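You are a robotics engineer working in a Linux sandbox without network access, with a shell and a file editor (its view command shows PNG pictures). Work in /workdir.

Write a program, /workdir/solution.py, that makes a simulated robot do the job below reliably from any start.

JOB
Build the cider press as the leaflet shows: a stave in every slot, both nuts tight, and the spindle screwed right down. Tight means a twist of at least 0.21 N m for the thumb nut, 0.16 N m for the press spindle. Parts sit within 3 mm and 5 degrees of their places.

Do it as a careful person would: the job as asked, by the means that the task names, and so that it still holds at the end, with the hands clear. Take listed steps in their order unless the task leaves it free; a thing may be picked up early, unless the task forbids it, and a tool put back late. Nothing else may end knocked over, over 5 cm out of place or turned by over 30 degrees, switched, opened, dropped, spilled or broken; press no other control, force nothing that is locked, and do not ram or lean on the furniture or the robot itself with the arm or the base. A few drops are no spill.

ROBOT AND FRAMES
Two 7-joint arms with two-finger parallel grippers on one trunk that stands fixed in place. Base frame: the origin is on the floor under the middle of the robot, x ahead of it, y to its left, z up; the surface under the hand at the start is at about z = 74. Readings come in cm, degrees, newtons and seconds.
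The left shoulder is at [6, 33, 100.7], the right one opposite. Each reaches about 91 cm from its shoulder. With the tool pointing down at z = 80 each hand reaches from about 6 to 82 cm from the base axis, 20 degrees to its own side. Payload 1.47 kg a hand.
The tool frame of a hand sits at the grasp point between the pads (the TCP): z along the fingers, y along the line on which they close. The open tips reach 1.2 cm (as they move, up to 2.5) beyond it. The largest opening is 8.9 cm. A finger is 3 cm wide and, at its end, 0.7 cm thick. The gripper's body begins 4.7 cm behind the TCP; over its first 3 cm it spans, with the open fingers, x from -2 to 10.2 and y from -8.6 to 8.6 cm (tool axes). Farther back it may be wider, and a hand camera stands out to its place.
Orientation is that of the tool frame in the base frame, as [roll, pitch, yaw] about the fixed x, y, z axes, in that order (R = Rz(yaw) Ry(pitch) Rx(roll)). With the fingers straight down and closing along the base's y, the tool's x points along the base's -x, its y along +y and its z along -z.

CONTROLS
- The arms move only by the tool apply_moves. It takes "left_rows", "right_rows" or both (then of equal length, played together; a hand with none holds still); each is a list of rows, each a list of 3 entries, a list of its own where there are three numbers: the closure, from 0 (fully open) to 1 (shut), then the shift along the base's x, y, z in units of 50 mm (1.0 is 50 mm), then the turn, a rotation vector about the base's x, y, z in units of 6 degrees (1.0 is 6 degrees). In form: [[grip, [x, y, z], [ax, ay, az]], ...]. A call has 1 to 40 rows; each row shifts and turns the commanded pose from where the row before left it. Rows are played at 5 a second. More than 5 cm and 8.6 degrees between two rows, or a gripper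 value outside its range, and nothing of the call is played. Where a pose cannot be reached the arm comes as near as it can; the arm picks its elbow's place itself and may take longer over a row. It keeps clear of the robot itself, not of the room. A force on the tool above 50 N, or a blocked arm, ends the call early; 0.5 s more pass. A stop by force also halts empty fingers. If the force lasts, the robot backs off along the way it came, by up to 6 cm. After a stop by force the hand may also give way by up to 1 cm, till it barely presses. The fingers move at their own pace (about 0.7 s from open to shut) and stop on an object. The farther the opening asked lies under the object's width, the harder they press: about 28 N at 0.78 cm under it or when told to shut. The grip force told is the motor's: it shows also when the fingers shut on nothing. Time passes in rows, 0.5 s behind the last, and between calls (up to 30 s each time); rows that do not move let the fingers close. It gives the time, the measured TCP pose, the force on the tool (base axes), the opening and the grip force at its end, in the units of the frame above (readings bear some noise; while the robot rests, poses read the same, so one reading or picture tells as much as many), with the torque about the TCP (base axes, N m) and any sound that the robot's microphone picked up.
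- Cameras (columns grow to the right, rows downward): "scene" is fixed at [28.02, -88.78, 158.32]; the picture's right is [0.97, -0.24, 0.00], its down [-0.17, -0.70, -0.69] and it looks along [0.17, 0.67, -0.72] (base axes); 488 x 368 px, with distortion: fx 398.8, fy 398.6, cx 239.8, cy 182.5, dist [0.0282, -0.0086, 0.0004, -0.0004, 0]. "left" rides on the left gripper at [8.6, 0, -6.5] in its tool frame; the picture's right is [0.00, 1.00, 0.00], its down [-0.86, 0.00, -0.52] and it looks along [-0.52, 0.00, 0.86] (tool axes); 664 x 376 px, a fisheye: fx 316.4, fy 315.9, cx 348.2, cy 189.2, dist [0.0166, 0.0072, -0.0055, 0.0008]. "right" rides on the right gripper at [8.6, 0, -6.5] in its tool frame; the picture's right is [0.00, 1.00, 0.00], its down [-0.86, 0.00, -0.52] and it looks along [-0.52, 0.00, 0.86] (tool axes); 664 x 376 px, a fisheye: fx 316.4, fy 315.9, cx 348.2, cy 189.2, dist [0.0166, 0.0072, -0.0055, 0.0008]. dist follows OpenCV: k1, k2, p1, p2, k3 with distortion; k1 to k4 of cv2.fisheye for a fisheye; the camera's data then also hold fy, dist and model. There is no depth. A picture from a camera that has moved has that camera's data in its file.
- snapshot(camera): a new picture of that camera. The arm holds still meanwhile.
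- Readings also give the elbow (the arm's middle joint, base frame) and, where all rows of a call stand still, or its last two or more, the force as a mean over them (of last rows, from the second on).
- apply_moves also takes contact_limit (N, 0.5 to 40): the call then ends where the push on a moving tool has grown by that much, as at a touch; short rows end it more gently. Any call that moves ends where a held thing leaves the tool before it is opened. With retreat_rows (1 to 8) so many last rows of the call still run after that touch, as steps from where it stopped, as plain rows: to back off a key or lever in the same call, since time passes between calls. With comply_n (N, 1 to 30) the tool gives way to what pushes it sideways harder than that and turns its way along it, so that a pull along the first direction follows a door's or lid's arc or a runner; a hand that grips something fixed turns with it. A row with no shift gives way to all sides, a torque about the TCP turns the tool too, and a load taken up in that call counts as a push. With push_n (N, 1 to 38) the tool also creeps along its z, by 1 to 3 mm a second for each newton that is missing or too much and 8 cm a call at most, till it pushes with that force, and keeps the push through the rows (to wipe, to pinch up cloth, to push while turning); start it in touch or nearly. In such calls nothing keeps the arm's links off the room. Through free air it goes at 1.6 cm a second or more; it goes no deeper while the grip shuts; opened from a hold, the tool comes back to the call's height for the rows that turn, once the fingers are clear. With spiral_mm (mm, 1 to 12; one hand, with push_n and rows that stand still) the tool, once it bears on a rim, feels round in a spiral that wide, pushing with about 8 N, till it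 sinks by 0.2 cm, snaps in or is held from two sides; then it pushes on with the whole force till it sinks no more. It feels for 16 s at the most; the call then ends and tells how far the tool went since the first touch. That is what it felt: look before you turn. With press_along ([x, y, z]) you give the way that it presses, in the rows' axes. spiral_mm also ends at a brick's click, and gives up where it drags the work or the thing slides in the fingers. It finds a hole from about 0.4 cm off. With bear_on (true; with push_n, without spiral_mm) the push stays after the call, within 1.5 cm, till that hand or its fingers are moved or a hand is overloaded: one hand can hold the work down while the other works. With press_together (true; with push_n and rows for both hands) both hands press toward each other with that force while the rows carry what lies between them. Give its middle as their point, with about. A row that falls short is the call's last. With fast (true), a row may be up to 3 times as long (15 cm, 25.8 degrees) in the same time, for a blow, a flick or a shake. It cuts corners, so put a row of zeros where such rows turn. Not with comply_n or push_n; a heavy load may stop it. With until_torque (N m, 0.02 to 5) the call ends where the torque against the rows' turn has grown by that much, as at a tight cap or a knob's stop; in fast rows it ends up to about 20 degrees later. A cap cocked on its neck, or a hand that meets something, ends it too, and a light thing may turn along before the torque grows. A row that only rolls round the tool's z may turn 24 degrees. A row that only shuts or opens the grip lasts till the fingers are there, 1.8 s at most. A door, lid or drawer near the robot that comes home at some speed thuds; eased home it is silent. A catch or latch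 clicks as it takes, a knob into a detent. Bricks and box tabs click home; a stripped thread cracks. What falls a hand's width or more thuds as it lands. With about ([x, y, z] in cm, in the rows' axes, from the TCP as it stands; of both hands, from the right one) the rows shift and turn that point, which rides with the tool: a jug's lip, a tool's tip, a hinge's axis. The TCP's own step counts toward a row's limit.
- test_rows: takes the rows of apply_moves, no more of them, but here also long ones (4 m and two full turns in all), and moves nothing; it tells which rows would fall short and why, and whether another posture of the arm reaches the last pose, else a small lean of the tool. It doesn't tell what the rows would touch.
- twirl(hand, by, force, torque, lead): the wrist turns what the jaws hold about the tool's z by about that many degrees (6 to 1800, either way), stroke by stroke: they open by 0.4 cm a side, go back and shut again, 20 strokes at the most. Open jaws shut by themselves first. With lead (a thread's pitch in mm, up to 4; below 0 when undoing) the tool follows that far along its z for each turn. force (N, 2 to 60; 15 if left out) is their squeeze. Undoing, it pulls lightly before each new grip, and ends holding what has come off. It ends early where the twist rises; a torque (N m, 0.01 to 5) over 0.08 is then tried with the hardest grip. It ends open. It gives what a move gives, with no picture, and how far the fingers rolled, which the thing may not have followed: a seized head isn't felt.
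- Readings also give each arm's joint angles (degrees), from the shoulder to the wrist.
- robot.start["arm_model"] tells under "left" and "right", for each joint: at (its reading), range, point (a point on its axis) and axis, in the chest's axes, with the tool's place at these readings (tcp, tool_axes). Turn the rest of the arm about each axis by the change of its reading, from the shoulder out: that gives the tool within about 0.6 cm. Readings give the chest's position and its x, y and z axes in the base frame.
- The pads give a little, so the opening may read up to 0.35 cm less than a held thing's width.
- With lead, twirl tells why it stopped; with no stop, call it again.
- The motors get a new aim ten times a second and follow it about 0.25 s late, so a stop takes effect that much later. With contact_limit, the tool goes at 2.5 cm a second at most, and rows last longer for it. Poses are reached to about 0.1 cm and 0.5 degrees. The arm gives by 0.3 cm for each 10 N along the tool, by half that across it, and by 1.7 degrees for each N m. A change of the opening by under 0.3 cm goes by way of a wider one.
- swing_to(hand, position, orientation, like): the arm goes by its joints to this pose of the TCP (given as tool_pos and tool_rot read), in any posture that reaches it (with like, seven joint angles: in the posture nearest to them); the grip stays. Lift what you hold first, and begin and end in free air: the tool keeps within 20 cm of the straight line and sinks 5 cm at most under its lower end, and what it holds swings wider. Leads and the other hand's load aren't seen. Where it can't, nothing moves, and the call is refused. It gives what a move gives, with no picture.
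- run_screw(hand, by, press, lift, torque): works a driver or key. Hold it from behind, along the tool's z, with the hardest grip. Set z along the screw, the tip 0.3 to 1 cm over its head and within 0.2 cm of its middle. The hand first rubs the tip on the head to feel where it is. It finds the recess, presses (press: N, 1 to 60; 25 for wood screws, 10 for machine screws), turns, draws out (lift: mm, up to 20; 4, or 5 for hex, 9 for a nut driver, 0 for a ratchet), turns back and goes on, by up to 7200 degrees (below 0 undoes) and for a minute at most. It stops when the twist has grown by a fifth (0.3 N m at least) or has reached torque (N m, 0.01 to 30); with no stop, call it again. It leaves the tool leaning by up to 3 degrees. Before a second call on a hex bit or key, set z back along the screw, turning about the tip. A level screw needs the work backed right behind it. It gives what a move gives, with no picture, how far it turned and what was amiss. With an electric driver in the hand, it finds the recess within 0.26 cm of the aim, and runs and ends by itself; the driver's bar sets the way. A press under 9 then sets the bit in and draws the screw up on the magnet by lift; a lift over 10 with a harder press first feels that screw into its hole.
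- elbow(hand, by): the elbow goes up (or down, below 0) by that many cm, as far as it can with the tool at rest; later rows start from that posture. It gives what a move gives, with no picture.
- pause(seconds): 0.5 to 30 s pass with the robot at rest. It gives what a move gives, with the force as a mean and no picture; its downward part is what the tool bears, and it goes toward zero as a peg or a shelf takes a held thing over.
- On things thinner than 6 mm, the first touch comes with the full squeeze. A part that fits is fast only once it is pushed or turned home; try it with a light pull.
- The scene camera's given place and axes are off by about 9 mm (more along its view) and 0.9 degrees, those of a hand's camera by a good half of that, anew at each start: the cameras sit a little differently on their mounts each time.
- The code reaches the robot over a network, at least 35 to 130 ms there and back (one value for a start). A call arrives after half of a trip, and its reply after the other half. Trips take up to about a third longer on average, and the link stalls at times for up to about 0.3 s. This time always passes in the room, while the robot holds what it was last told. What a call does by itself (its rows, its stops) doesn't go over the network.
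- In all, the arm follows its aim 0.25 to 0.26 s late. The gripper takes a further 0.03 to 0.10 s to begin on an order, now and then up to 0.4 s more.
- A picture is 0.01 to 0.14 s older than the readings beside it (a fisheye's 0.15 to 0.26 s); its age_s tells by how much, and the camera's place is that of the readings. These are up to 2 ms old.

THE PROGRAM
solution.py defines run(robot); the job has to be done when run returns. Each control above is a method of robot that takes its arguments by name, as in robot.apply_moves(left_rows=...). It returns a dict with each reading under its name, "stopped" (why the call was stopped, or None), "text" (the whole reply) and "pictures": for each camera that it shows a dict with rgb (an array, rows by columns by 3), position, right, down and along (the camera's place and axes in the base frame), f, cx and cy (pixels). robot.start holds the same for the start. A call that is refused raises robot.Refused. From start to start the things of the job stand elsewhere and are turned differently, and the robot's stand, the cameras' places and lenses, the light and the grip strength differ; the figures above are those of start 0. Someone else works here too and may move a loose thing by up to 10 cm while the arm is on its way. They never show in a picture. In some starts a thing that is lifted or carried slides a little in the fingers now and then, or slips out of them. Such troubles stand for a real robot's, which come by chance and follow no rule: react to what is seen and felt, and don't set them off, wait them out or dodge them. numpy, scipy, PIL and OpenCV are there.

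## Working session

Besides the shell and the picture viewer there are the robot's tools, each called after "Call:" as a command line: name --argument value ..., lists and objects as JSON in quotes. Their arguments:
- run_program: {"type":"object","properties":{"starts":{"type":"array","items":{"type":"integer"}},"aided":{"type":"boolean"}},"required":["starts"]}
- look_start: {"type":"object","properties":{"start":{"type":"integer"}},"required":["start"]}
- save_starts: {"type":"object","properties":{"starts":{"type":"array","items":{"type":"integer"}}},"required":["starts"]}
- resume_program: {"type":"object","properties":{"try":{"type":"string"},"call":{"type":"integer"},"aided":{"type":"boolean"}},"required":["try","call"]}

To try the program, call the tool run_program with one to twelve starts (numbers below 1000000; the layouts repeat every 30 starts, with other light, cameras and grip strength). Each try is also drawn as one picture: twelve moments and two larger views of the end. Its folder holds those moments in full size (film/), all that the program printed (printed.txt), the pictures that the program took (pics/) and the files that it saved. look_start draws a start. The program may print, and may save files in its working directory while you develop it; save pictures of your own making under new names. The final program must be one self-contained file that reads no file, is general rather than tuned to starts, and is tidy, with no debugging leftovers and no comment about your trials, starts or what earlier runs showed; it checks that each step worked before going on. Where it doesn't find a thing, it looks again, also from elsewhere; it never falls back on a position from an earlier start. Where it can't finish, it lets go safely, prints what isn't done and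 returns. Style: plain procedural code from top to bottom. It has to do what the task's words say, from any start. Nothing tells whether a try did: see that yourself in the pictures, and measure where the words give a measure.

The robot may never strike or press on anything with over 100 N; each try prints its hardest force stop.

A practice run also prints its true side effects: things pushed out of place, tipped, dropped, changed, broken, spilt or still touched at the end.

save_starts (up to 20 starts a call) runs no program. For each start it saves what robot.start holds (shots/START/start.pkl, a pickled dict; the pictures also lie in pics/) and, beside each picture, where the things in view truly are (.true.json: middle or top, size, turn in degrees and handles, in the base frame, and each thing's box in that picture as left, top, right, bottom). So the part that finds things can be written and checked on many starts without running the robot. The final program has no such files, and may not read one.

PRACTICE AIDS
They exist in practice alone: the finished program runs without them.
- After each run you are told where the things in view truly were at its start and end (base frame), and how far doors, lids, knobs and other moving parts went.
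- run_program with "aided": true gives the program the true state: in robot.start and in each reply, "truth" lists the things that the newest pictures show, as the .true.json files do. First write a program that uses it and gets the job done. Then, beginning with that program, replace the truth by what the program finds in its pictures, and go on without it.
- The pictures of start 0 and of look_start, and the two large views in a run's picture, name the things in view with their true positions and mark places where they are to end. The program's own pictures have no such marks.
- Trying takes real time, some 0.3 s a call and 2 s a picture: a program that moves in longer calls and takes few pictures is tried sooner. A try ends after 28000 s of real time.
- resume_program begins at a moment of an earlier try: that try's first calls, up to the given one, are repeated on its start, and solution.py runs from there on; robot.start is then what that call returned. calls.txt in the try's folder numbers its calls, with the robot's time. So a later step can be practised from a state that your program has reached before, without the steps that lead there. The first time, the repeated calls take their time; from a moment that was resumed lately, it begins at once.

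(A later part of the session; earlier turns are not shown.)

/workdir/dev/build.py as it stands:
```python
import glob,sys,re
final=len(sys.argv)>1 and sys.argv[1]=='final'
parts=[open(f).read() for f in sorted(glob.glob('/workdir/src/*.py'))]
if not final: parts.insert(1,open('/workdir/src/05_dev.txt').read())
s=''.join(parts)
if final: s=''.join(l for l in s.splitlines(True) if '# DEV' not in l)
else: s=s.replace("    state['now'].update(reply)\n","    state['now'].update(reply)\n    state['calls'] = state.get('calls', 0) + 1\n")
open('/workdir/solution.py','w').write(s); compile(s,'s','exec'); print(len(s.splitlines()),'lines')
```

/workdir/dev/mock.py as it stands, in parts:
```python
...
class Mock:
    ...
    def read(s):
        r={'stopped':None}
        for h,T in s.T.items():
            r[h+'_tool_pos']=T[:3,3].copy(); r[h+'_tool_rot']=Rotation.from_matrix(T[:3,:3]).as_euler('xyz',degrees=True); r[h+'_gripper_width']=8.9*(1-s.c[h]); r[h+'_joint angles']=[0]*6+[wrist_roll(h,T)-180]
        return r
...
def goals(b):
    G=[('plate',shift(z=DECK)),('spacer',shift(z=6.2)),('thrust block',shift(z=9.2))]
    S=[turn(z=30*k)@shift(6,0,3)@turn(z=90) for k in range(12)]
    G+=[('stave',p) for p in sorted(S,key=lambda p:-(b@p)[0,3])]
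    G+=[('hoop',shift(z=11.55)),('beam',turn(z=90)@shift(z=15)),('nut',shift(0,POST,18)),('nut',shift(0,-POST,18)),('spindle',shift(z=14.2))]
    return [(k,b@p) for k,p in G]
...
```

```bash
cd /workdir && cat dev/post2.py dev/with.py dev/mock.py; cat runs/027_start8/log.txt | head -80
```

```text
_travel = travel
def look(hand): return None
def trips(hand, n):
    s = HANDS[hand]
    for k in range(n):
        for p, yaw, pitch in (((54.3, 22.6, 104), 180, 0), ((68.4, -1.6, 104), 120, -15), ((34, 30, 97), 100, 0), ((60, -5, 104), 200, 0), ((30, 8, 97), 250, 0), ((62, 0, 104), 60, 0)):
            if p[0] < 55: use(hand)
            try: travel(hand, shift(p[0], s * p[1], p[2]) @ pointing_down(s * yaw, pitch))
            except Mishap as e: dev_note('MISHAP', e)
def run(robot):
    dev_resume(robot, '/workdir/runs/025_start140/world.pkl'); state['out'] = set(HANDS); state['closure'] = dict.fromkeys(HANDS, 0.)
    state['things'] = [t for t in state['things'] if t['kind'] in ('arm base', 'leaflet', 'base')]
    for h in HANDS: dev_note('start', h, state['now'][h + '_joint angles'])
    overview()
    trips('right', 2)
    use('left')
    for k in range(3):   # twist the left arm on purpose
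        for T in (shift(26, 50, 112) @ pointing_down(130), shift(44, 10, 112) @ pointing_down(170, -28), shift(62, -2, 104) @ pointing_down(270)):
            with contextlib.suppress(Mishap): travel('left', T)
    for T in (shift(26, 50, 112) @ pointing_down(130), shift(54, 22, 100) @ pointing_down(180), shift(68.4, -1.6, 104) @ pointing_down(120, -15)):
        with contextlib.suppress(Mishap): travel('left', T)
    trips('left', 1)
    clear_away()
import sys,subprocess
subprocess.run(['python3','/workdir/dev/build.py'])
s=open('/workdir/solution.py').read()+'\n\n'+open('/workdir/dev/harness.py').read()+'\n\n'+open(sys.argv[1]).read()
for a in sys.argv[2:]: s+='\n'+a+'\n'
open('/workdir/solution.py','w').write(s); compile(s,'s','exec')
exec(open('/workdir/dev/lib.py').read())
class Mock:
    Refused=KeyError
    def __init__(s): s.T={h:shift(26,50*HANDS[h],112)@pointing_down(130*HANDS[h]) for h in HANDS}; s.c=dict.fromkeys(HANDS,1.); s.worst=99; s.u=[999,0]; s.paths=[]; s.rows=0
    def read(s):
        r={'stopped':None}
        for h,T in s.T.items():
            r[h+'_tool_pos']=T[:3,3].copy(); r[h+'_tool_rot']=Rotation.from_matrix(T[:3,:3]).as_euler('xyz',degrees=True); r[h+'_gripper_width']=8.9*(1-s.c[h]); r[h+'_joint angles']=[0]*6+[wrist_roll(h,T)-180]
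        return r
    def apply_moves(s,**k):
        for h in HANDS:
            for c,p,w in k.get(h+'_rows',[]):
                T=s.T[h]; s.c[h]=c; N=turn(*(6*np.array(w)))@T; N[:3,3]=T[:3,3]+5*np.array(p); s.T[h]=N; s.rows+=1
                s.worst=min(s.worst,spare_reach(h,N)); u=wrist_roll(h,N); s.u=[min(s.u[0],u),max(s.u[1],u)]
                if h in state['held']: s.paths[-1].append((N@state['held'][h]['grip'])[:3,3])
        return s.read()
def goals(b):
    G=[('plate',shift(z=DECK)),('spacer',shift(z=6.2)),('thrust block',shift(z=9.2))]
    S=[turn(z=30*k)@shift(6,0,3)@turn(z=90) for k in range(12)]
    G+=[('stave',p) for p in sorted(S,key=lambda p:-(b@p)[0,3])]
    G+=[('hoop',shift(z=11.55)),('beam',turn(z=90)@shift(z=15)),('nut',shift(0,POST,18)),('nut',shift(0,-POST,18)),('spindle',shift(z=14.2))]
    return [(k,b@p) for k,p in G]
ims=[]
for f in sys.argv[1:]:
    set_world(pickle.load(open(f+'/world.pkl','rb'))); m=Mock(); state.update(robot=m,now=m.read(),out=set(),aim={})
    b=state['base']['pose']; out=[]; t0=time.time(); H=height_map(0.)
    for kind,g in goals(b):
      for rep in range(3):
        parts=[t for t in state['things'] if t['kind']==kind and t['status']!='installed']
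        try: p=choose(parts,g)
        except Trouble: p=None
        if p is None: out.append(kind+':NONE'); parts[0].update(pose=g,status='installed'); break
        h,part=p['hand'],p['part']; err=''
        try:
            use(h); set_fingers(h,p['width']+p['gap']); tool=part['pose']@p['turned']@p['tool']
            travel(h,shift(z=HOVER)@tool); move(h,[tool]); set_fingers(h,p['width']); part['grip']=inv(p['tool']); state['held'][h]=part; m.paths.append([])
            travel(h,shift(z=p['lead']+1.5)@p['goal']@p['tool'])
        except Trouble as e: err='!'+str(e)
        move(h,[p['goal']@p['tool']]); state['held'].clear(); part.update(pose=p['goal']); rise(h,4)
        pitch=np.degrees(np.arcsin(-p['tool'][2,0]))
        out.append('%s:%s%d/%.1f%s'%(kind[:2],h[0],round(pitch),p['cost'],err))
        if sits(part,g): part['status']='installed'; break
    print(f,' '.join(out),'reach',round(m.worst,1),np.round(m.u),round(time.time()-t0),'s',m.rows//5,'s rows')
    im=np.dstack([np.where(H>TABLE,200-6*(H-TABLE),255).clip(0,255)]*3).astype(np.uint8)
    lo,hi=state['table']; cv2.rectangle(im,tuple((lo[::-1]*10+[1000,100]).astype(int).tolist()),tuple((hi[::-1]*10+[1000,100]).astype(int).tolist()),(0,0,0),1)
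    for P in m.paths:
        for a,c in zip(P,P[1:]):
            k=np.clip((c[2]-76)/12,0,1); cv2.line(im,tuple((a[1::-1]*10+[1000,100]).astype(int).tolist()),tuple((c[1::-1]*10+[1000,100]).astype(int).tolist()),(int(255*k),int(200*(1-k)),0),3)
    ims.append(im[330:1030,350:1600][::-1,::-1])
grid(ims,2,'view/a.png',.6)
[1 1s] start left [105.7, -43.5, -58.0, 114.4, -35.8, 91.9, -124.9]
[1 1s] start right [57.0, -24.1, -19.5, 119.6, -7.9, 83.3, -140.0]
[1 1s] park right [57.0, -24.1, -19.5, 119.6, -7.9, 83.3, -140.0]
[3 8s] joints right [7.8, 18.9, -43.4, 72.5, 12.8, 93.6, -8.1]
[4 10s]    parked [-24.5, 14.8, -0.9, 73.1, 0.3, 92.1, -0.2]
[4 10s] park left [105.7, -43.5, -58.0, 114.4, -35.7, 91.9, -124.9]
[6 17s] joints left [109.1, -25.4, -115.4, 72.3, -22.9, 95.6, 14.2]
[7 21s]    parked [-24.3, 14.7, -1.0, 73.3, 0.2, 91.9, -0.2]
[10 26s] joints left [-16.5, -37.6, 0.1, 134.4, 14.2, 58.7, -31.5]
[12 31s] joints left [-13.1, 5.9, 6.2, 95.0, 9.2, 52.6, -20.8]
[14 36s] joints left [7.3, 10.2, 17.6, 90.2, -11.8, 53.2, 18.5]
[16 40s] joints left [9.5, -28.5, 21.4, 126.5, 0.3, 53.9, 20.9]
[16 40s] park left [9.5, -28.5, 21.4, 126.5, 0.3, 53.9, 20.9]
[18 46s] joints left [-13.4, 15.5, -15.1, 72.7, 4.1, 92.5, -2.7]
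[19 47s]    parked [-21.5, 15.1, -4.6, 72.6, 1.3, 92.5, -0.9]
[22 52s] joints right [-16.5, -37.6, -0.2, 134.2, 14.1, 58.8, -31.5]
[24 57s] joints right [-12.9, 6.1, 6.0, 94.8, 9.1, 52.7, -21.1]
[26 62s] joints right [7.9, 10.5, 17.2, 89.7, -11.9, 53.6, 18.7]
[28 66s] joints right [10.1, -28.3, 20.9, 126.8, 0.0, 53.3, 20.9]
[30 69s] joints right [2.3, 2.4, 10.3, 102.1, -0.6, 75.4, 13.0]
[32 74s] joints right [17.4, 46.1, 20.7, 44.0, -7.6, 78.5, -29.1]
[34 80s] joints right [-4.7, -38.9, 9.1, 149.9, 6.0, 69.0, -79.6]
[34 80s] MISHAP there is no clear way for the right hand
[36 87s] joints right [-28.7, -54.7, 57.0, 136.3, 43.6, 83.4, 76.7]
[38 94s] joints right [-132.8, -48.2, 136.7, 41.5, 31.1, 98.2, -99.9]
[38 94s] park right [-132.8, -48.2, 136.7, 41.5, 31.1, 98.2, -99.9]
[41 101s] joints right [-154.5, -31.9, 102.7, 72.1, 31.4, 98.6, -19.4]
[42 105s]    parked [-25.0, 15.1, -0.1, 72.8, -0.1, 92.3, 0.0]
[44 109s] joints right [-4.2, 3.0, 16.8, 101.6, -0.8, 75.4, 12.7]
[46 115s] joints right [15.2, 46.7, 26.1, 43.9, -11.4, 78.8, -27.8]
[48 121s] joints right [-10.2, -40.0, 13.7, 149.8, 9.2, 69.5, -82.9]
[48 121s] MISHAP there is no clear way for the right hand
[50 127s] joints right [-34.1, -61.1, 58.4, 135.4, 48.1, 88.7, 72.9]
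[52 134s] joints right [-131.2, -47.9, 134.1, 43.2, 32.4, 97.6, -101.2]
[52 134s] park right [-131.2, -47.9, 134.1, 43.2, 32.4, 97.6, -101.2]
[55 141s] joints right [-155.1, -34.3, 100.4, 70.8, 34.3, 100.2, -20.9]
[56 145s]    parked [-25.5, 14.9, 0.6, 73.0, -0.3, 92.2, 0.1]
[58 149s] joints left [-21.4, -41.9, -11.4, 126.2, -7.3, 94.8, -80.6]
[60 155s] joints left [-28.8, -44.1, 46.4, 125.2, 31.6, 60.8, -2.8]
[62 161s] joints left [-21.4, -41.4, -11.1, 125.9, -7.3, 94.7, -80.8]
[64 166s] joints left [-28.4, -43.5, 46.1, 124.9, 31.1, 60.9, -2.8]
[66 172s] joints left [-20.8, -41.5, -11.6, 125.9, -7.5, 95.0, -80.3]
[68 178s] joints left [-28.5, -43.6, 46.0, 124.9, 31.1, 60.9, -2.5]
[70 184s] joints left [-21.4, -41.7, -11.6, 126.1, -7.5, 94.8, -80.9]
[72 190s] joints left [-15.7, 4.2, 29.5, 107.2, -2.0, 69.5, 14.3]
[75 196s] joints left [11.8, 49.4, 37.3, 42.2, -21.3, 80.7, -24.4]
[75 196s] park left [11.8, 49.4, 37.3, 42.2, -21.3, 80.7, -24.4]
[78 204s] joints left [-37.6, 15.2, 15.9, 73.3, -4.2, 91.9, 2.6]
[79 205s]    parked [-24.5, 14.7, -0.8, 73.2, 0.1, 91.9, -0.3]
[81 210s] joints left [-3.6, 2.6, 16.1, 101.9, -0.8, 75.3, 12.8]
[83 214s] joints left [16.0, 47.2, 25.1, 42.7, -11.4, 79.7, -27.7]
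[85 220s] joints left [-9.8, -39.3, 13.5, 149.3, 9.2, 69.7, -82.6]
[85 220s] MISHAP there is no clear way for the left hand
[87 226s] joints left [-33.9, -60.5, 58.3, 135.6, 48.0, 88.4, 72.4]
[89 233s] joints left [-131.0, -47.7, 134.2, 43.9, 32.6, 97.3, -101.0]
[89 233s] park left [-131.0, -47.7, 134.2, 43.9, 32.6, 97.3, -101.0]
[92 240s] joints left [-154.9, -33.9, 100.6, 70.8, 34.0, 100.3, -20.7]
[93 243s]    parked [-24.5, 14.9, -1.0, 73.2, 0.5, 92.0, -0.6]
```

```bash
cd /workdir && cat dev/post1.py; cat runs/026_start140/log.txt | head -70; cat dev/harness.py dev/drop2.py
```

```text
_travel = travel
def J(hand, tag):
    T = tool_pose(hand)
    dev_note(tag, hand, T[:3, 3], 'az', round(heading(T[:3, 3] - shoulder(hand))), 'roll', round(wrist_roll(hand, T) - 180), state['now'][hand + '_joint angles'], state['now'][hand + '_elbow'])
def travel(hand, target):
    try: _travel(hand, target)
    except Mishap as e: dev_note(e)
    J(hand, 'travel')
def look(hand): return None
def plain(hand):
    T = tool_pose(hand); state['aim'].pop(hand, None)
    like = [-HANDS[hand] * heading(T[:3, 3] - shoulder(hand)), 0, 0, 100, 0, 90, wrist_roll(hand, T) - 180]
    try:
        r = call('swing_to', hand=hand, position=state['now'][hand + '_tool_pos'], orientation=state['now'][hand + '_tool_rot'], like=[float(x) for x in like])
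        dev_note(r['text'][-300:].replace('\n', ' | '), r['stopped'])
    except Mishap as e: dev_note(e)
    J(hand, 'swing')
def trips(n):
    for k in range(n):
        travel('left', shift(54.3, 22.6, 92) @ pointing_down(180))
        travel('left', shift(68.4, -1.6, 98.3) @ pointing_down(120, -15))
        travel('left', shift(36, 30, 92) @ pointing_down(100))
        travel('left', shift(60, -5, 98.3) @ pointing_down(200))
def run(robot):
    dev_resume(robot, '/workdir/runs/025_start140/world.pkl'); state['out'] = set(HANDS); state['closure'] = dict.fromkeys(HANDS, 0.)
    for h in HANDS: J(h, 'start')
    overview()
    views_round('right', apply(state['base']['pose'], [0, 0, DECK]), 19)
    views_round('left', apply(state['base']['pose'], [0, 0, DECK]), 19)
    park('left'); trips(1)
    travel('left', shift(55, 25, 112) @ pointing_down(180))
    r = call('elbow', hand='left', by=20); state['aim'].clear(); J('left', 'elbow'); dev_note(r['text'][-200:].replace('\n', ' | '))
    plain('left'); trips(2); park('left'); trips(1)
    r = call('elbow', hand='left', by=20); state['aim'].clear(); J('left', 'elbow')
    park('left'); plain('left'); trips(1)
[1 1s] start left [ 35.39  16.78 112.19] az -29 roll -151 [63.7, -30.0, -24.5, 116.3, -12.0, 91.4, -138.1] [3.2, 43.59, 128.37]
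[1 1s] start right [ 36.82 -13.26 111.78] az 33 roll -147 [58.3, -22.5, -19.8, 112.8, -7.4, 88.5, -139.9] [3.85, -39.59, 129.56]
[3 7s] travel right [ 26.04 -49.97 112.02] az -40 roll -90 [6.1, -47.5, -25.6, 124.8, -18.8, 99.5, -64.9] [-12.36, -37.21, 123.77]
[6 15s] travel left [ 43.94  40.   111.99] az 10 roll -21 [10.0, -40.7, -19.0, 134.8, -4.9, 57.4, -16.1] [-8.65, 37.39, 126.35]
[8 19s] travel left [ 66.96  38.01 112.05] az 5 roll -15 [16.4, 6.3, -25.1, 95.0, 13.9, 53.1, -23.7] [14.44, 32.98, 129.46]
[10 23s] travel left [ 65.05  10.   111.91] az -21 roll 11 [33.5, 10.0, -11.6, 90.4, -4.8, 52.5, 14.6] [15.09, 28.48, 128.62]
[12 27s] travel left [ 43.86   9.99 112.09] az -31 roll 21 [42.3, -26.3, -4.6, 126.3, -17.7, 55.9, 34.7] [0.12, 39.07, 129.31]
[14 33s] travel left [ 26.22  49.89 111.83] az 40 roll -90 [40.6, -64.3, -34.9, 122.6, -34.3, 112.9, -41.1] [-10.85, 51.16, 117.29]
[17 38s] travel right [ 44.01 -40.09 111.86] az -11 roll -20 [3.8, -39.6, -14.7, 135.3, -0.5, 56.6, -19.6] [-8.78, -35.15, 126.49]
[19 42s] travel right [ 66.93 -38.07 112.06] az -5 roll -15 [9.1, 6.0, -17.4, 94.9, 12.8, 53.2, -23.3] [14.21, -32.99, 129.37]
[21 47s] travel right [ 64.91 -10.02 111.91] az 21 roll 11 [26.7, 9.6, -4.1, 90.6, -6.5, 52.6, 15.4] [15.48, -28.72, 128.71]
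[23 51s] travel right [ 43.95 -10.02 111.99] az 31 roll 21 [33.9, -26.1, 1.9, 126.5, -13.3, 54.7, 31.0] [-0.96, -37.4, 129.24]
[26 57s] travel right [63.73 -3.73 90.07] az 27 roll 131 [28.6, 39.0, -2.5, 72.6, 1.6, 68.6, 130.1] [25.8, -22.59, 120.22]
[28 61s] travel right [62.51 -4.31 90.16] az 27 roll 66 [20.9, 35.7, 8.4, 78.2, -5.1, 66.3, 69.1] [25.54, -24.56, 121.62]
[30 65s] travel right [62.37 -5.64 90.13] az 26 roll 0 [12.2, 35.3, 18.9, 80.5, -12.1, 66.1, 7.0] [26.16, -27.03, 121.79]
[32 69s] travel right [63.59 -6.27 90.02] az 25 roll -66 [4.6, 39.0, 29.3, 77.8, -19.6, 68.0, -55.3] [27.52, -28.66, 120.37]
[34 73s] travel right [64.81 -5.55 90.08] az 25 roll -131 [0.5, 45.5, 39.0, 71.0, -27.9, 72.9, -116.8] [29.87, -29.47, 118.38]
[37 81s] travel right [ 26.11 -50.01 111.95] az -40 roll -90 [-50.7, -40.5, 6.3, 126.0, 4.1, 94.3, -95.5] [-3.23, -20.9, 126.51]
[40 90s] travel left [61.71 -5.48 89.93] az -35 roll -129 [46.7, 38.5, -12.2, 77.8, -5.3, 55.6, -123.2] [22.09, 17.48, 120.83]
[42 94s] travel left [63.72 -3.81 90.08] az -33 roll -66 [41.4, 51.1, -17.9, 53.8, 14.5, 77.0, -72.0] [26.42, 17.32, 115.15]
[44 98s] travel left [62.44 -4.26 89.93] az -33 roll 0 [47.8, 49.7, -26.8, 58.7, 20.7, 75.8, -9.2] [24.93, 15.79, 115.67]
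[46 102s] travel left [62.48 -5.6  89.99] az -34 roll 66 [51.9, 54.5, -36.7, 53.7, 29.7, 79.5, 54.0] [24.48, 14.21, 114.28]
[49 106s] travel left [62.96 -0.84 93.22] az -31 roll 127 [57.4, 41.9, -46.0, 77.1, 45.3, 69.4, 102.0] [21.1, 16.01, 120.17]
[52 115s] travel left [ 26.06  49.86 111.96] az 40 roll -90 [59.5, -76.1, -33.4, 120.1, -41.2, 125.5, -26.2] [-5.31, 58.36, 112.0]
[54 120s] travel left [54.18 22.61 92.04] az -12 roll 12 [120.1, -33.0, -97.2, 114.2, -36.0, 66.0, 38.1] [18.6, 44.9, 125.2]
[57 126s] travel left [68.47 -1.64 98.37] az -29 roll -31 [174.8, -64.7, -99.2, 54.7, -61.2, 82.5, -10.8] [33.28, 30.23, 112.67]
[59 132s] travel left [36.14 30.13 92.05] az -5 roll -75 [83.8, -75.0, -59.6, 147.2, -56.4, 92.8, -24.3] [7.69, 61.01, 110.83]
[62 142s] travel left [60.01 -5.11 98.31] az -35 roll 55 [47.7, 44.5, -25.0, 52.9, 17.3, 85.7, 48.0] [23.91, 16.92, 118.19]
[65 148s] travel left [ 54.95  24.9  111.8 ] az -9 roll 9 [38.2, 5.4, -31.0, 86.5, 2.8, 88.9, 7.4] [13.46, 30.69, 129.44]
[66 148s] elbow left [ 54.95  24.9  111.79] az -9 roll 9 [38.2, 5.4, -31.0, 86.5, 2.8, 88.9, 7.4] [13.46, 30.69, 129.44]
[66 148s] ght_joint angles: [-50.4, -40.6, 6.1, 126.1, 4.0, 94.3, -95.4] | right_elbow: [-3.39, -21.14, 126.24] | chest position: [0.01, -0.0, 100.71] | chest axes: [[1.0, 0.0, 0.0], [0.0, 1.0, 0.0], [0.0, 0.0, 1.0]]
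[67 150s] .3, 1.1, 0.7] | right_torque: [0.0, -0.06, 0.02] | right_gripper_width: 0.0 | right_gripper_force: 22.4 | right_joint angles: [-50.4, -40.6, 6.1, 126.1, 4.0, 94.3, -95.4] | right_elbow: [-3.39, -21.14, 126.24] | chest position: [0.01, -0.0, 100.71] | chest axes: [[1.0, 0.0, 0.0], [0.0, 1.0, 0.0], [0.0, 0.0, 1.0]] None
[67 150s] swing left [ 54.97  24.85 111.75] az -9 roll 9 [20.4, 4.8, -11.7, 86.6, 1.0, 88.8, 8.8] [13.37, 31.26, 129.47]
[69 154s] travel left [54.31 22.68 92.  ] az -12 roll 12 [21.1, 7.5, -9.4, 116.0, 1.4, 56.7, 11.1] [14.67, 30.75, 128.83]
[72 159s] travel left [68.35 -1.52 98.34] az -29 roll -31 [23.2, 41.4, 5.8, 59.4, 4.5, 66.6, -34.2] [27.4, 23.4, 119.09]
[74 165s] travel left [36.   29.98 92.05] az -6 roll -74 [11.0, -31.0, -5.0, 153.2, -3.0, 57.7, -71.9] [-4.04, 35.45, 128.42]
[77 171s] travel left [59.97 -4.99 98.41] az -35 roll 55 [30.2, 42.3, 9.8, 53.9, -6.9, 84.2, 58.2] [26.2, 20.17, 118.77]
[79 176s] travel left [54.23 22.49 92.03] az -12 roll 12 [6.4, 7.2, 6.0, 116.3, -0.8, 56.5, 12.8] [14.78, 31.65, 129.04]
[82 181s] travel left [68.35 -1.55 98.3 ] az -29 roll -31 [16.5, 42.8, 18.2, 58.7, -5.2, 67.2, -29.8] [27.98, 24.81, 118.93]
[84 187s] travel left [36.09 30.09 91.88] az -6 roll -75 [-2.8, -30.8, 8.0, 153.3, 4.8, 57.4, -78.7] [-4.32, 31.39, 128.35]
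[87 193s] travel left [60.11 -4.98 98.33] az -35 roll 55 [22.8, 44.5, 24.5, 52.8, -17.0, 85.7, 62.3] [27.02, 21.86, 118.09]
[90 201s] travel left [ 25.86  50.16 112.12] az 41 roll -91 [-6.8, -44.2, -19.6, 125.3, -13.5, 96.9, -72.7] [-10.87, 32.69, 125.31]
[92 207s] travel left [54.47 22.75 91.94] az -12 roll 12 [0.2, 7.8, 12.3, 115.9, -2.2, 56.5, 13.5] [15.13, 31.75, 129.06]
[95 212s] travel left [68.37 -1.63 98.41] az -29 roll -31 [14.0, 43.9, 23.3, 57.6, -9.1, 68.1, -28.1] [28.56, 25.43, 118.42]
[97 218s] travel left [35.81 30.13 91.95] az -5 roll -75 [-10.5, -32.2, 15.1, 153.5, 9.6, 58.3, -82.7] [-4.98, 29.67, 128.34]
[100 224s] travel left [59.95 -5.05 98.32] az -35 roll 55 [19.8, 45.3, 31.0, 53.2, -21.5, 86.2, 64.1] [27.75, 22.19, 118.31]
[101 225s] elbow left [59.96 -5.06 98.28] az -35 roll 55 [25.6, 43.4, 18.7, 53.5, -12.7, 84.8, 60.5] [26.72, 20.98, 118.58]
[104 234s] travel left [ 26.11  49.99 112.01] az 40 roll -90 [1.4, -46.1, -23.4, 125.1, -16.8, 98.2, -67.6] [-12.13, 35.62, 124.22]
[105 235s] , 0.4, -0.1] | right_torque: [-0.02, 0.02, -0.04] | right_gripper_width: 0.0 | right_gripper_force: 23.5 | right_joint angles: [-50.1, -40.6, 6.0, 126.1, 3.9, 94.3, -95.2] | right_elbow: [-3.09, -21.3, 126.65] | chest position: [0.01, -0.0, 100.71] | chest axes: [[1.0, 0.0, 0.0], [0.0, 1.0, 0.0], [0.0, 0.0, 1.0]] None
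[105 235s] swing left [ 26.12  49.97 112.  ] az 40 roll -90 [-37.7, -40.1, -1.5, 126.0, -1.0, 94.2, -88.7] [-5.89, 23.96, 126.42]
[107 241s] travel left [54.42 22.61 92.  ] az -12 roll 12 [-34.6, 11.4, 49.2, 115.6, -10.1, 57.3, 19.5] [15.66, 35.06, 128.89]
[110 246s] travel left [68.42 -1.58 98.21] az -29 roll -31 [1.1, 50.5, 50.2, 58.0, -31.6, 70.8, -19.0] [30.74, 28.55, 116.64]
[112 252s] travel left [35.89 29.99 92.18] az -6 roll -74 [-116.6, 50.3, 129.3, 150.5, -38.8, 71.6, -40.3] [0.38, 52.92, 121.96]
[115 258s] travel left [60.13 -5.1  98.39] az -35 roll 55 [-122.6, -50.8, 130.5, 51.1, 36.1, 90.3, 41.1] [22.88, 13.83, 116.51]
# appended to the dev build: python3 dev/with.py dev/xxx.py
def dev_resume(robot, path):
    w = pickle.load(open(path, 'rb')); w = w.get('world', w)
    T = [dict(t) for t in w['things']]
    for t in T:
        t['model'] = SHAPES[t['kind']] if t['kind'] != 'rack' else rack_shape([])
        if 'rack' in t and isinstance(t['rack'], int): t['rack'] = T[t['rack']]
    state.clear()
    state.update(robot=robot, now=dict(robot.start), aim={}, things=T, base=[t for t in T if t['kind'] == 'base'][0], mount=dict(w['mount']),
                 held={h: T[i] for h, i in w['held'].items()}, closure=dict(w['closure']), out=set(w['out']))
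    state['table tone'] = w['tone']
    fill(w)
    call('pause', seconds=.5)
def dev_goals():
    b = state['base']['pose']
    G = {'plate': shift(z=DECK), 'spacer': shift(z=6.2), 'thrust block': shift(z=9.2), 'hoop': shift(z=11.55), 'beam': turn(z=90) @ shift(z=15), 'nut': shift(0, POST, 18), 'spindle': shift(z=14.2)}
    G = {k: b @ p for k, p in G.items()}
    G['stave'] = [b @ turn(z=30 * k) @ shift(6, 0, 3) @ turn(z=90) for k in range(12)]
    return G
def dev_drop(hand, poses, fraction, step):
    """moves along the route and opens the fingers on the way"""
    if poses[0][2, 3] > tool_pose(hand)[2, 3] + .3: move(hand, poses[:1], step=2.)
    rows, last = [], state['aim'].pop(hand, tool_pose(hand))
    for pose in poses[1:-1]:
        way, angle = (pose - last)[:3, 3], rotvec(pose @ inv(last))
        count = int(max(np.linalg.norm(way) / step, np.linalg.norm(angle) / 8.2)) + 1
        rows += [[state['closure'][hand], list(way / count / 5), list(angle / count / 6)]] * count
        last = pose
    n = int(np.clip(len(rows) * fraction, 1, 35)); c = float(np.clip(1 - (opening(hand) + 1.5) / 8.9, 0, 1))
    rows = rows[:n] + [[c, r[1], r[2]] for r in rows[n:n + 3]] + [[c, [0, 0, 0], [0, 0, 0]]] * 2
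    state['closure'][hand] = c
    call('apply_moves', **{hand + '_rows': rows})
    dev_note('DEV DROP at', dev_six(tool_pose(hand)), n, len(rows))
def fill(w):
    for t in state['things']: t.setdefault('status', 'installed' if 'home' in t else 'standing')
    P = np.concatenate([apply(t['pose'], t['model']['edges'][:, 0])[:, :2] for t in state['things'] if t['kind'] not in ('arm base', 'leaflet', 'stave')])
    state['table'] = w.get('table') or (P.min(0), P.max(0)); state['random'] = np.random.default_rng(0)
_travel, _install, _locate = travel, install, locate
_log = []
def travel(hand, target):
    part = state['held'].get(hand)
    if part and not part.get('dropped') and _rng.random() < CHANCE.get(part['kind'], CHANCE['*']):
        part['dropped'] = True
        dev_drop(hand, route(hand, target), _rng.uniform(*SPAN), 2.7)
        set_fingers(hand, 0)
    _travel(hand, target)
def locate(part, views, centre, half):
    _log.append(dict(kind=part['kind'], index=[i for i, o in enumerate(state['things']) if o is part][0], views=list(range(len(_views) - len(views) + 1, len(_views) + 1)), centre=centre))
    pickle.dump(_log, open('drops.pkl', 'wb'))
    return _locate(part, views, centre, half)
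def install(kind, goal, thread=None):
    if kind in SKIP: return dict(pose=goal)
    try:
        return _install(kind, goal, thread if SCREW else None)
    except Trouble as e:
        dev_note('GAVE UP', e); print('GAVE UP', e)
        for t in state['things']:
            if t['kind'] == kind and t['status'] in ('missing', 'astray'): t['status'] = 'installed'
        return dict(pose=goal)
def run(robot):
    global _rng
    _rng = np.random.default_rng(SEED)
    dev_resume(robot, WORLD)
    build(['plate', 'spacer', 'thrust block', 'staves', 'hoop', 'beam', 'nuts', 'spindle'])
SKIP = (); SCREW = True; SPAN = (.05, .7)
```

```bash
cd /workdir && python3 - <<'E'
s=open('dev/mock.py').read()
if 'swing_to' not in s:
    s=s.replace("def goals(b):","    def swing_to(s,**k): return s.read()\ndef goals(b):")
    open('dev/mock.py','w').write(s)
E
time python3 dev/mock.py runs/025_start124 runs/025_start128 runs/025_start140 runs/025_start142 2>&1 | tail -20; python3 dev/build.py; python3 -m pyflakes solution.py 2>/dev/null | head
```

```text
joints right [0, 0, 0, 0, 0, 0, -0.14478563067902428]
   parked [0, 0, 0, 0, 0, 0, -0.14478563067902428]
joints left [0, 0, 0, 0, 0, 0, 120.4908226202823]
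joints left [0, 0, 0, 0, 0, 0, 9.664364037933069]
joints left [0, 0, 0, 0, 0, 0, 9.81930063875788]
joints left [0, 0, 0, 0, 0, 0, -53.559921522619476]
joints left [0, 0, 0, 0, 0, 0, 1.6949455483121199]
joints left [0, 0, 0, 0, 0, 0, -21.650482741881575]
joints left [0, 0, 0, 0, 0, 0, 87.95813920194064]
joints left [0, 0, 0, 0, 0, 0, -56.81669843507757]
joints left [0, 0, 0, 0, 0, 0, 5.7505072137687705]
joints left [0, 0, 0, 0, 0, 0, -4.340090180728538]
joints left [0, 0, 0, 0, 0, 0, -1.5729709662616358]
joints left [0, 0, 0, 0, 0, 0, -4.934727279503932]
park left [0, 0, 0, 0, 0, 0, -4.934727279503903]
joints left [0, 0, 0, 0, 0, 0, -0.1447856306789106]
   parked [0, 0, 0, 0, 0, 0, -0.1447856306789106]
joints right [0, 0, 0, 0, 0, 0, 12.706206193975731]
joints right [0, 0, 0, 0, 0, 0, 26.305727426169142]
runs/025_start142 pl:r-10/2.1 sp:r10/1.2 th:r20/2.4 st:r20/1.8 st:r-10/2.0 st:l-10/4.6 st:r0/1.9 st:l-10/2.9 st:l-36/5.3 st:l-36/5.2 st:r0/2.1 st:l0/2.4 st:r0/2.0 st:r-10/2.2 st:l20/2.4 st:l0/1.6 ho:l0/0.9 be:l-10/2.3 nu:l0/0.8 nu:l-20/3.1 sp:r-36/5.0 reach 0.2 [ 53. 300.] 46 s 364 s rows
1493 lines
real	2m48.859s
user	2m41.998s
sys	0m6.538s
```

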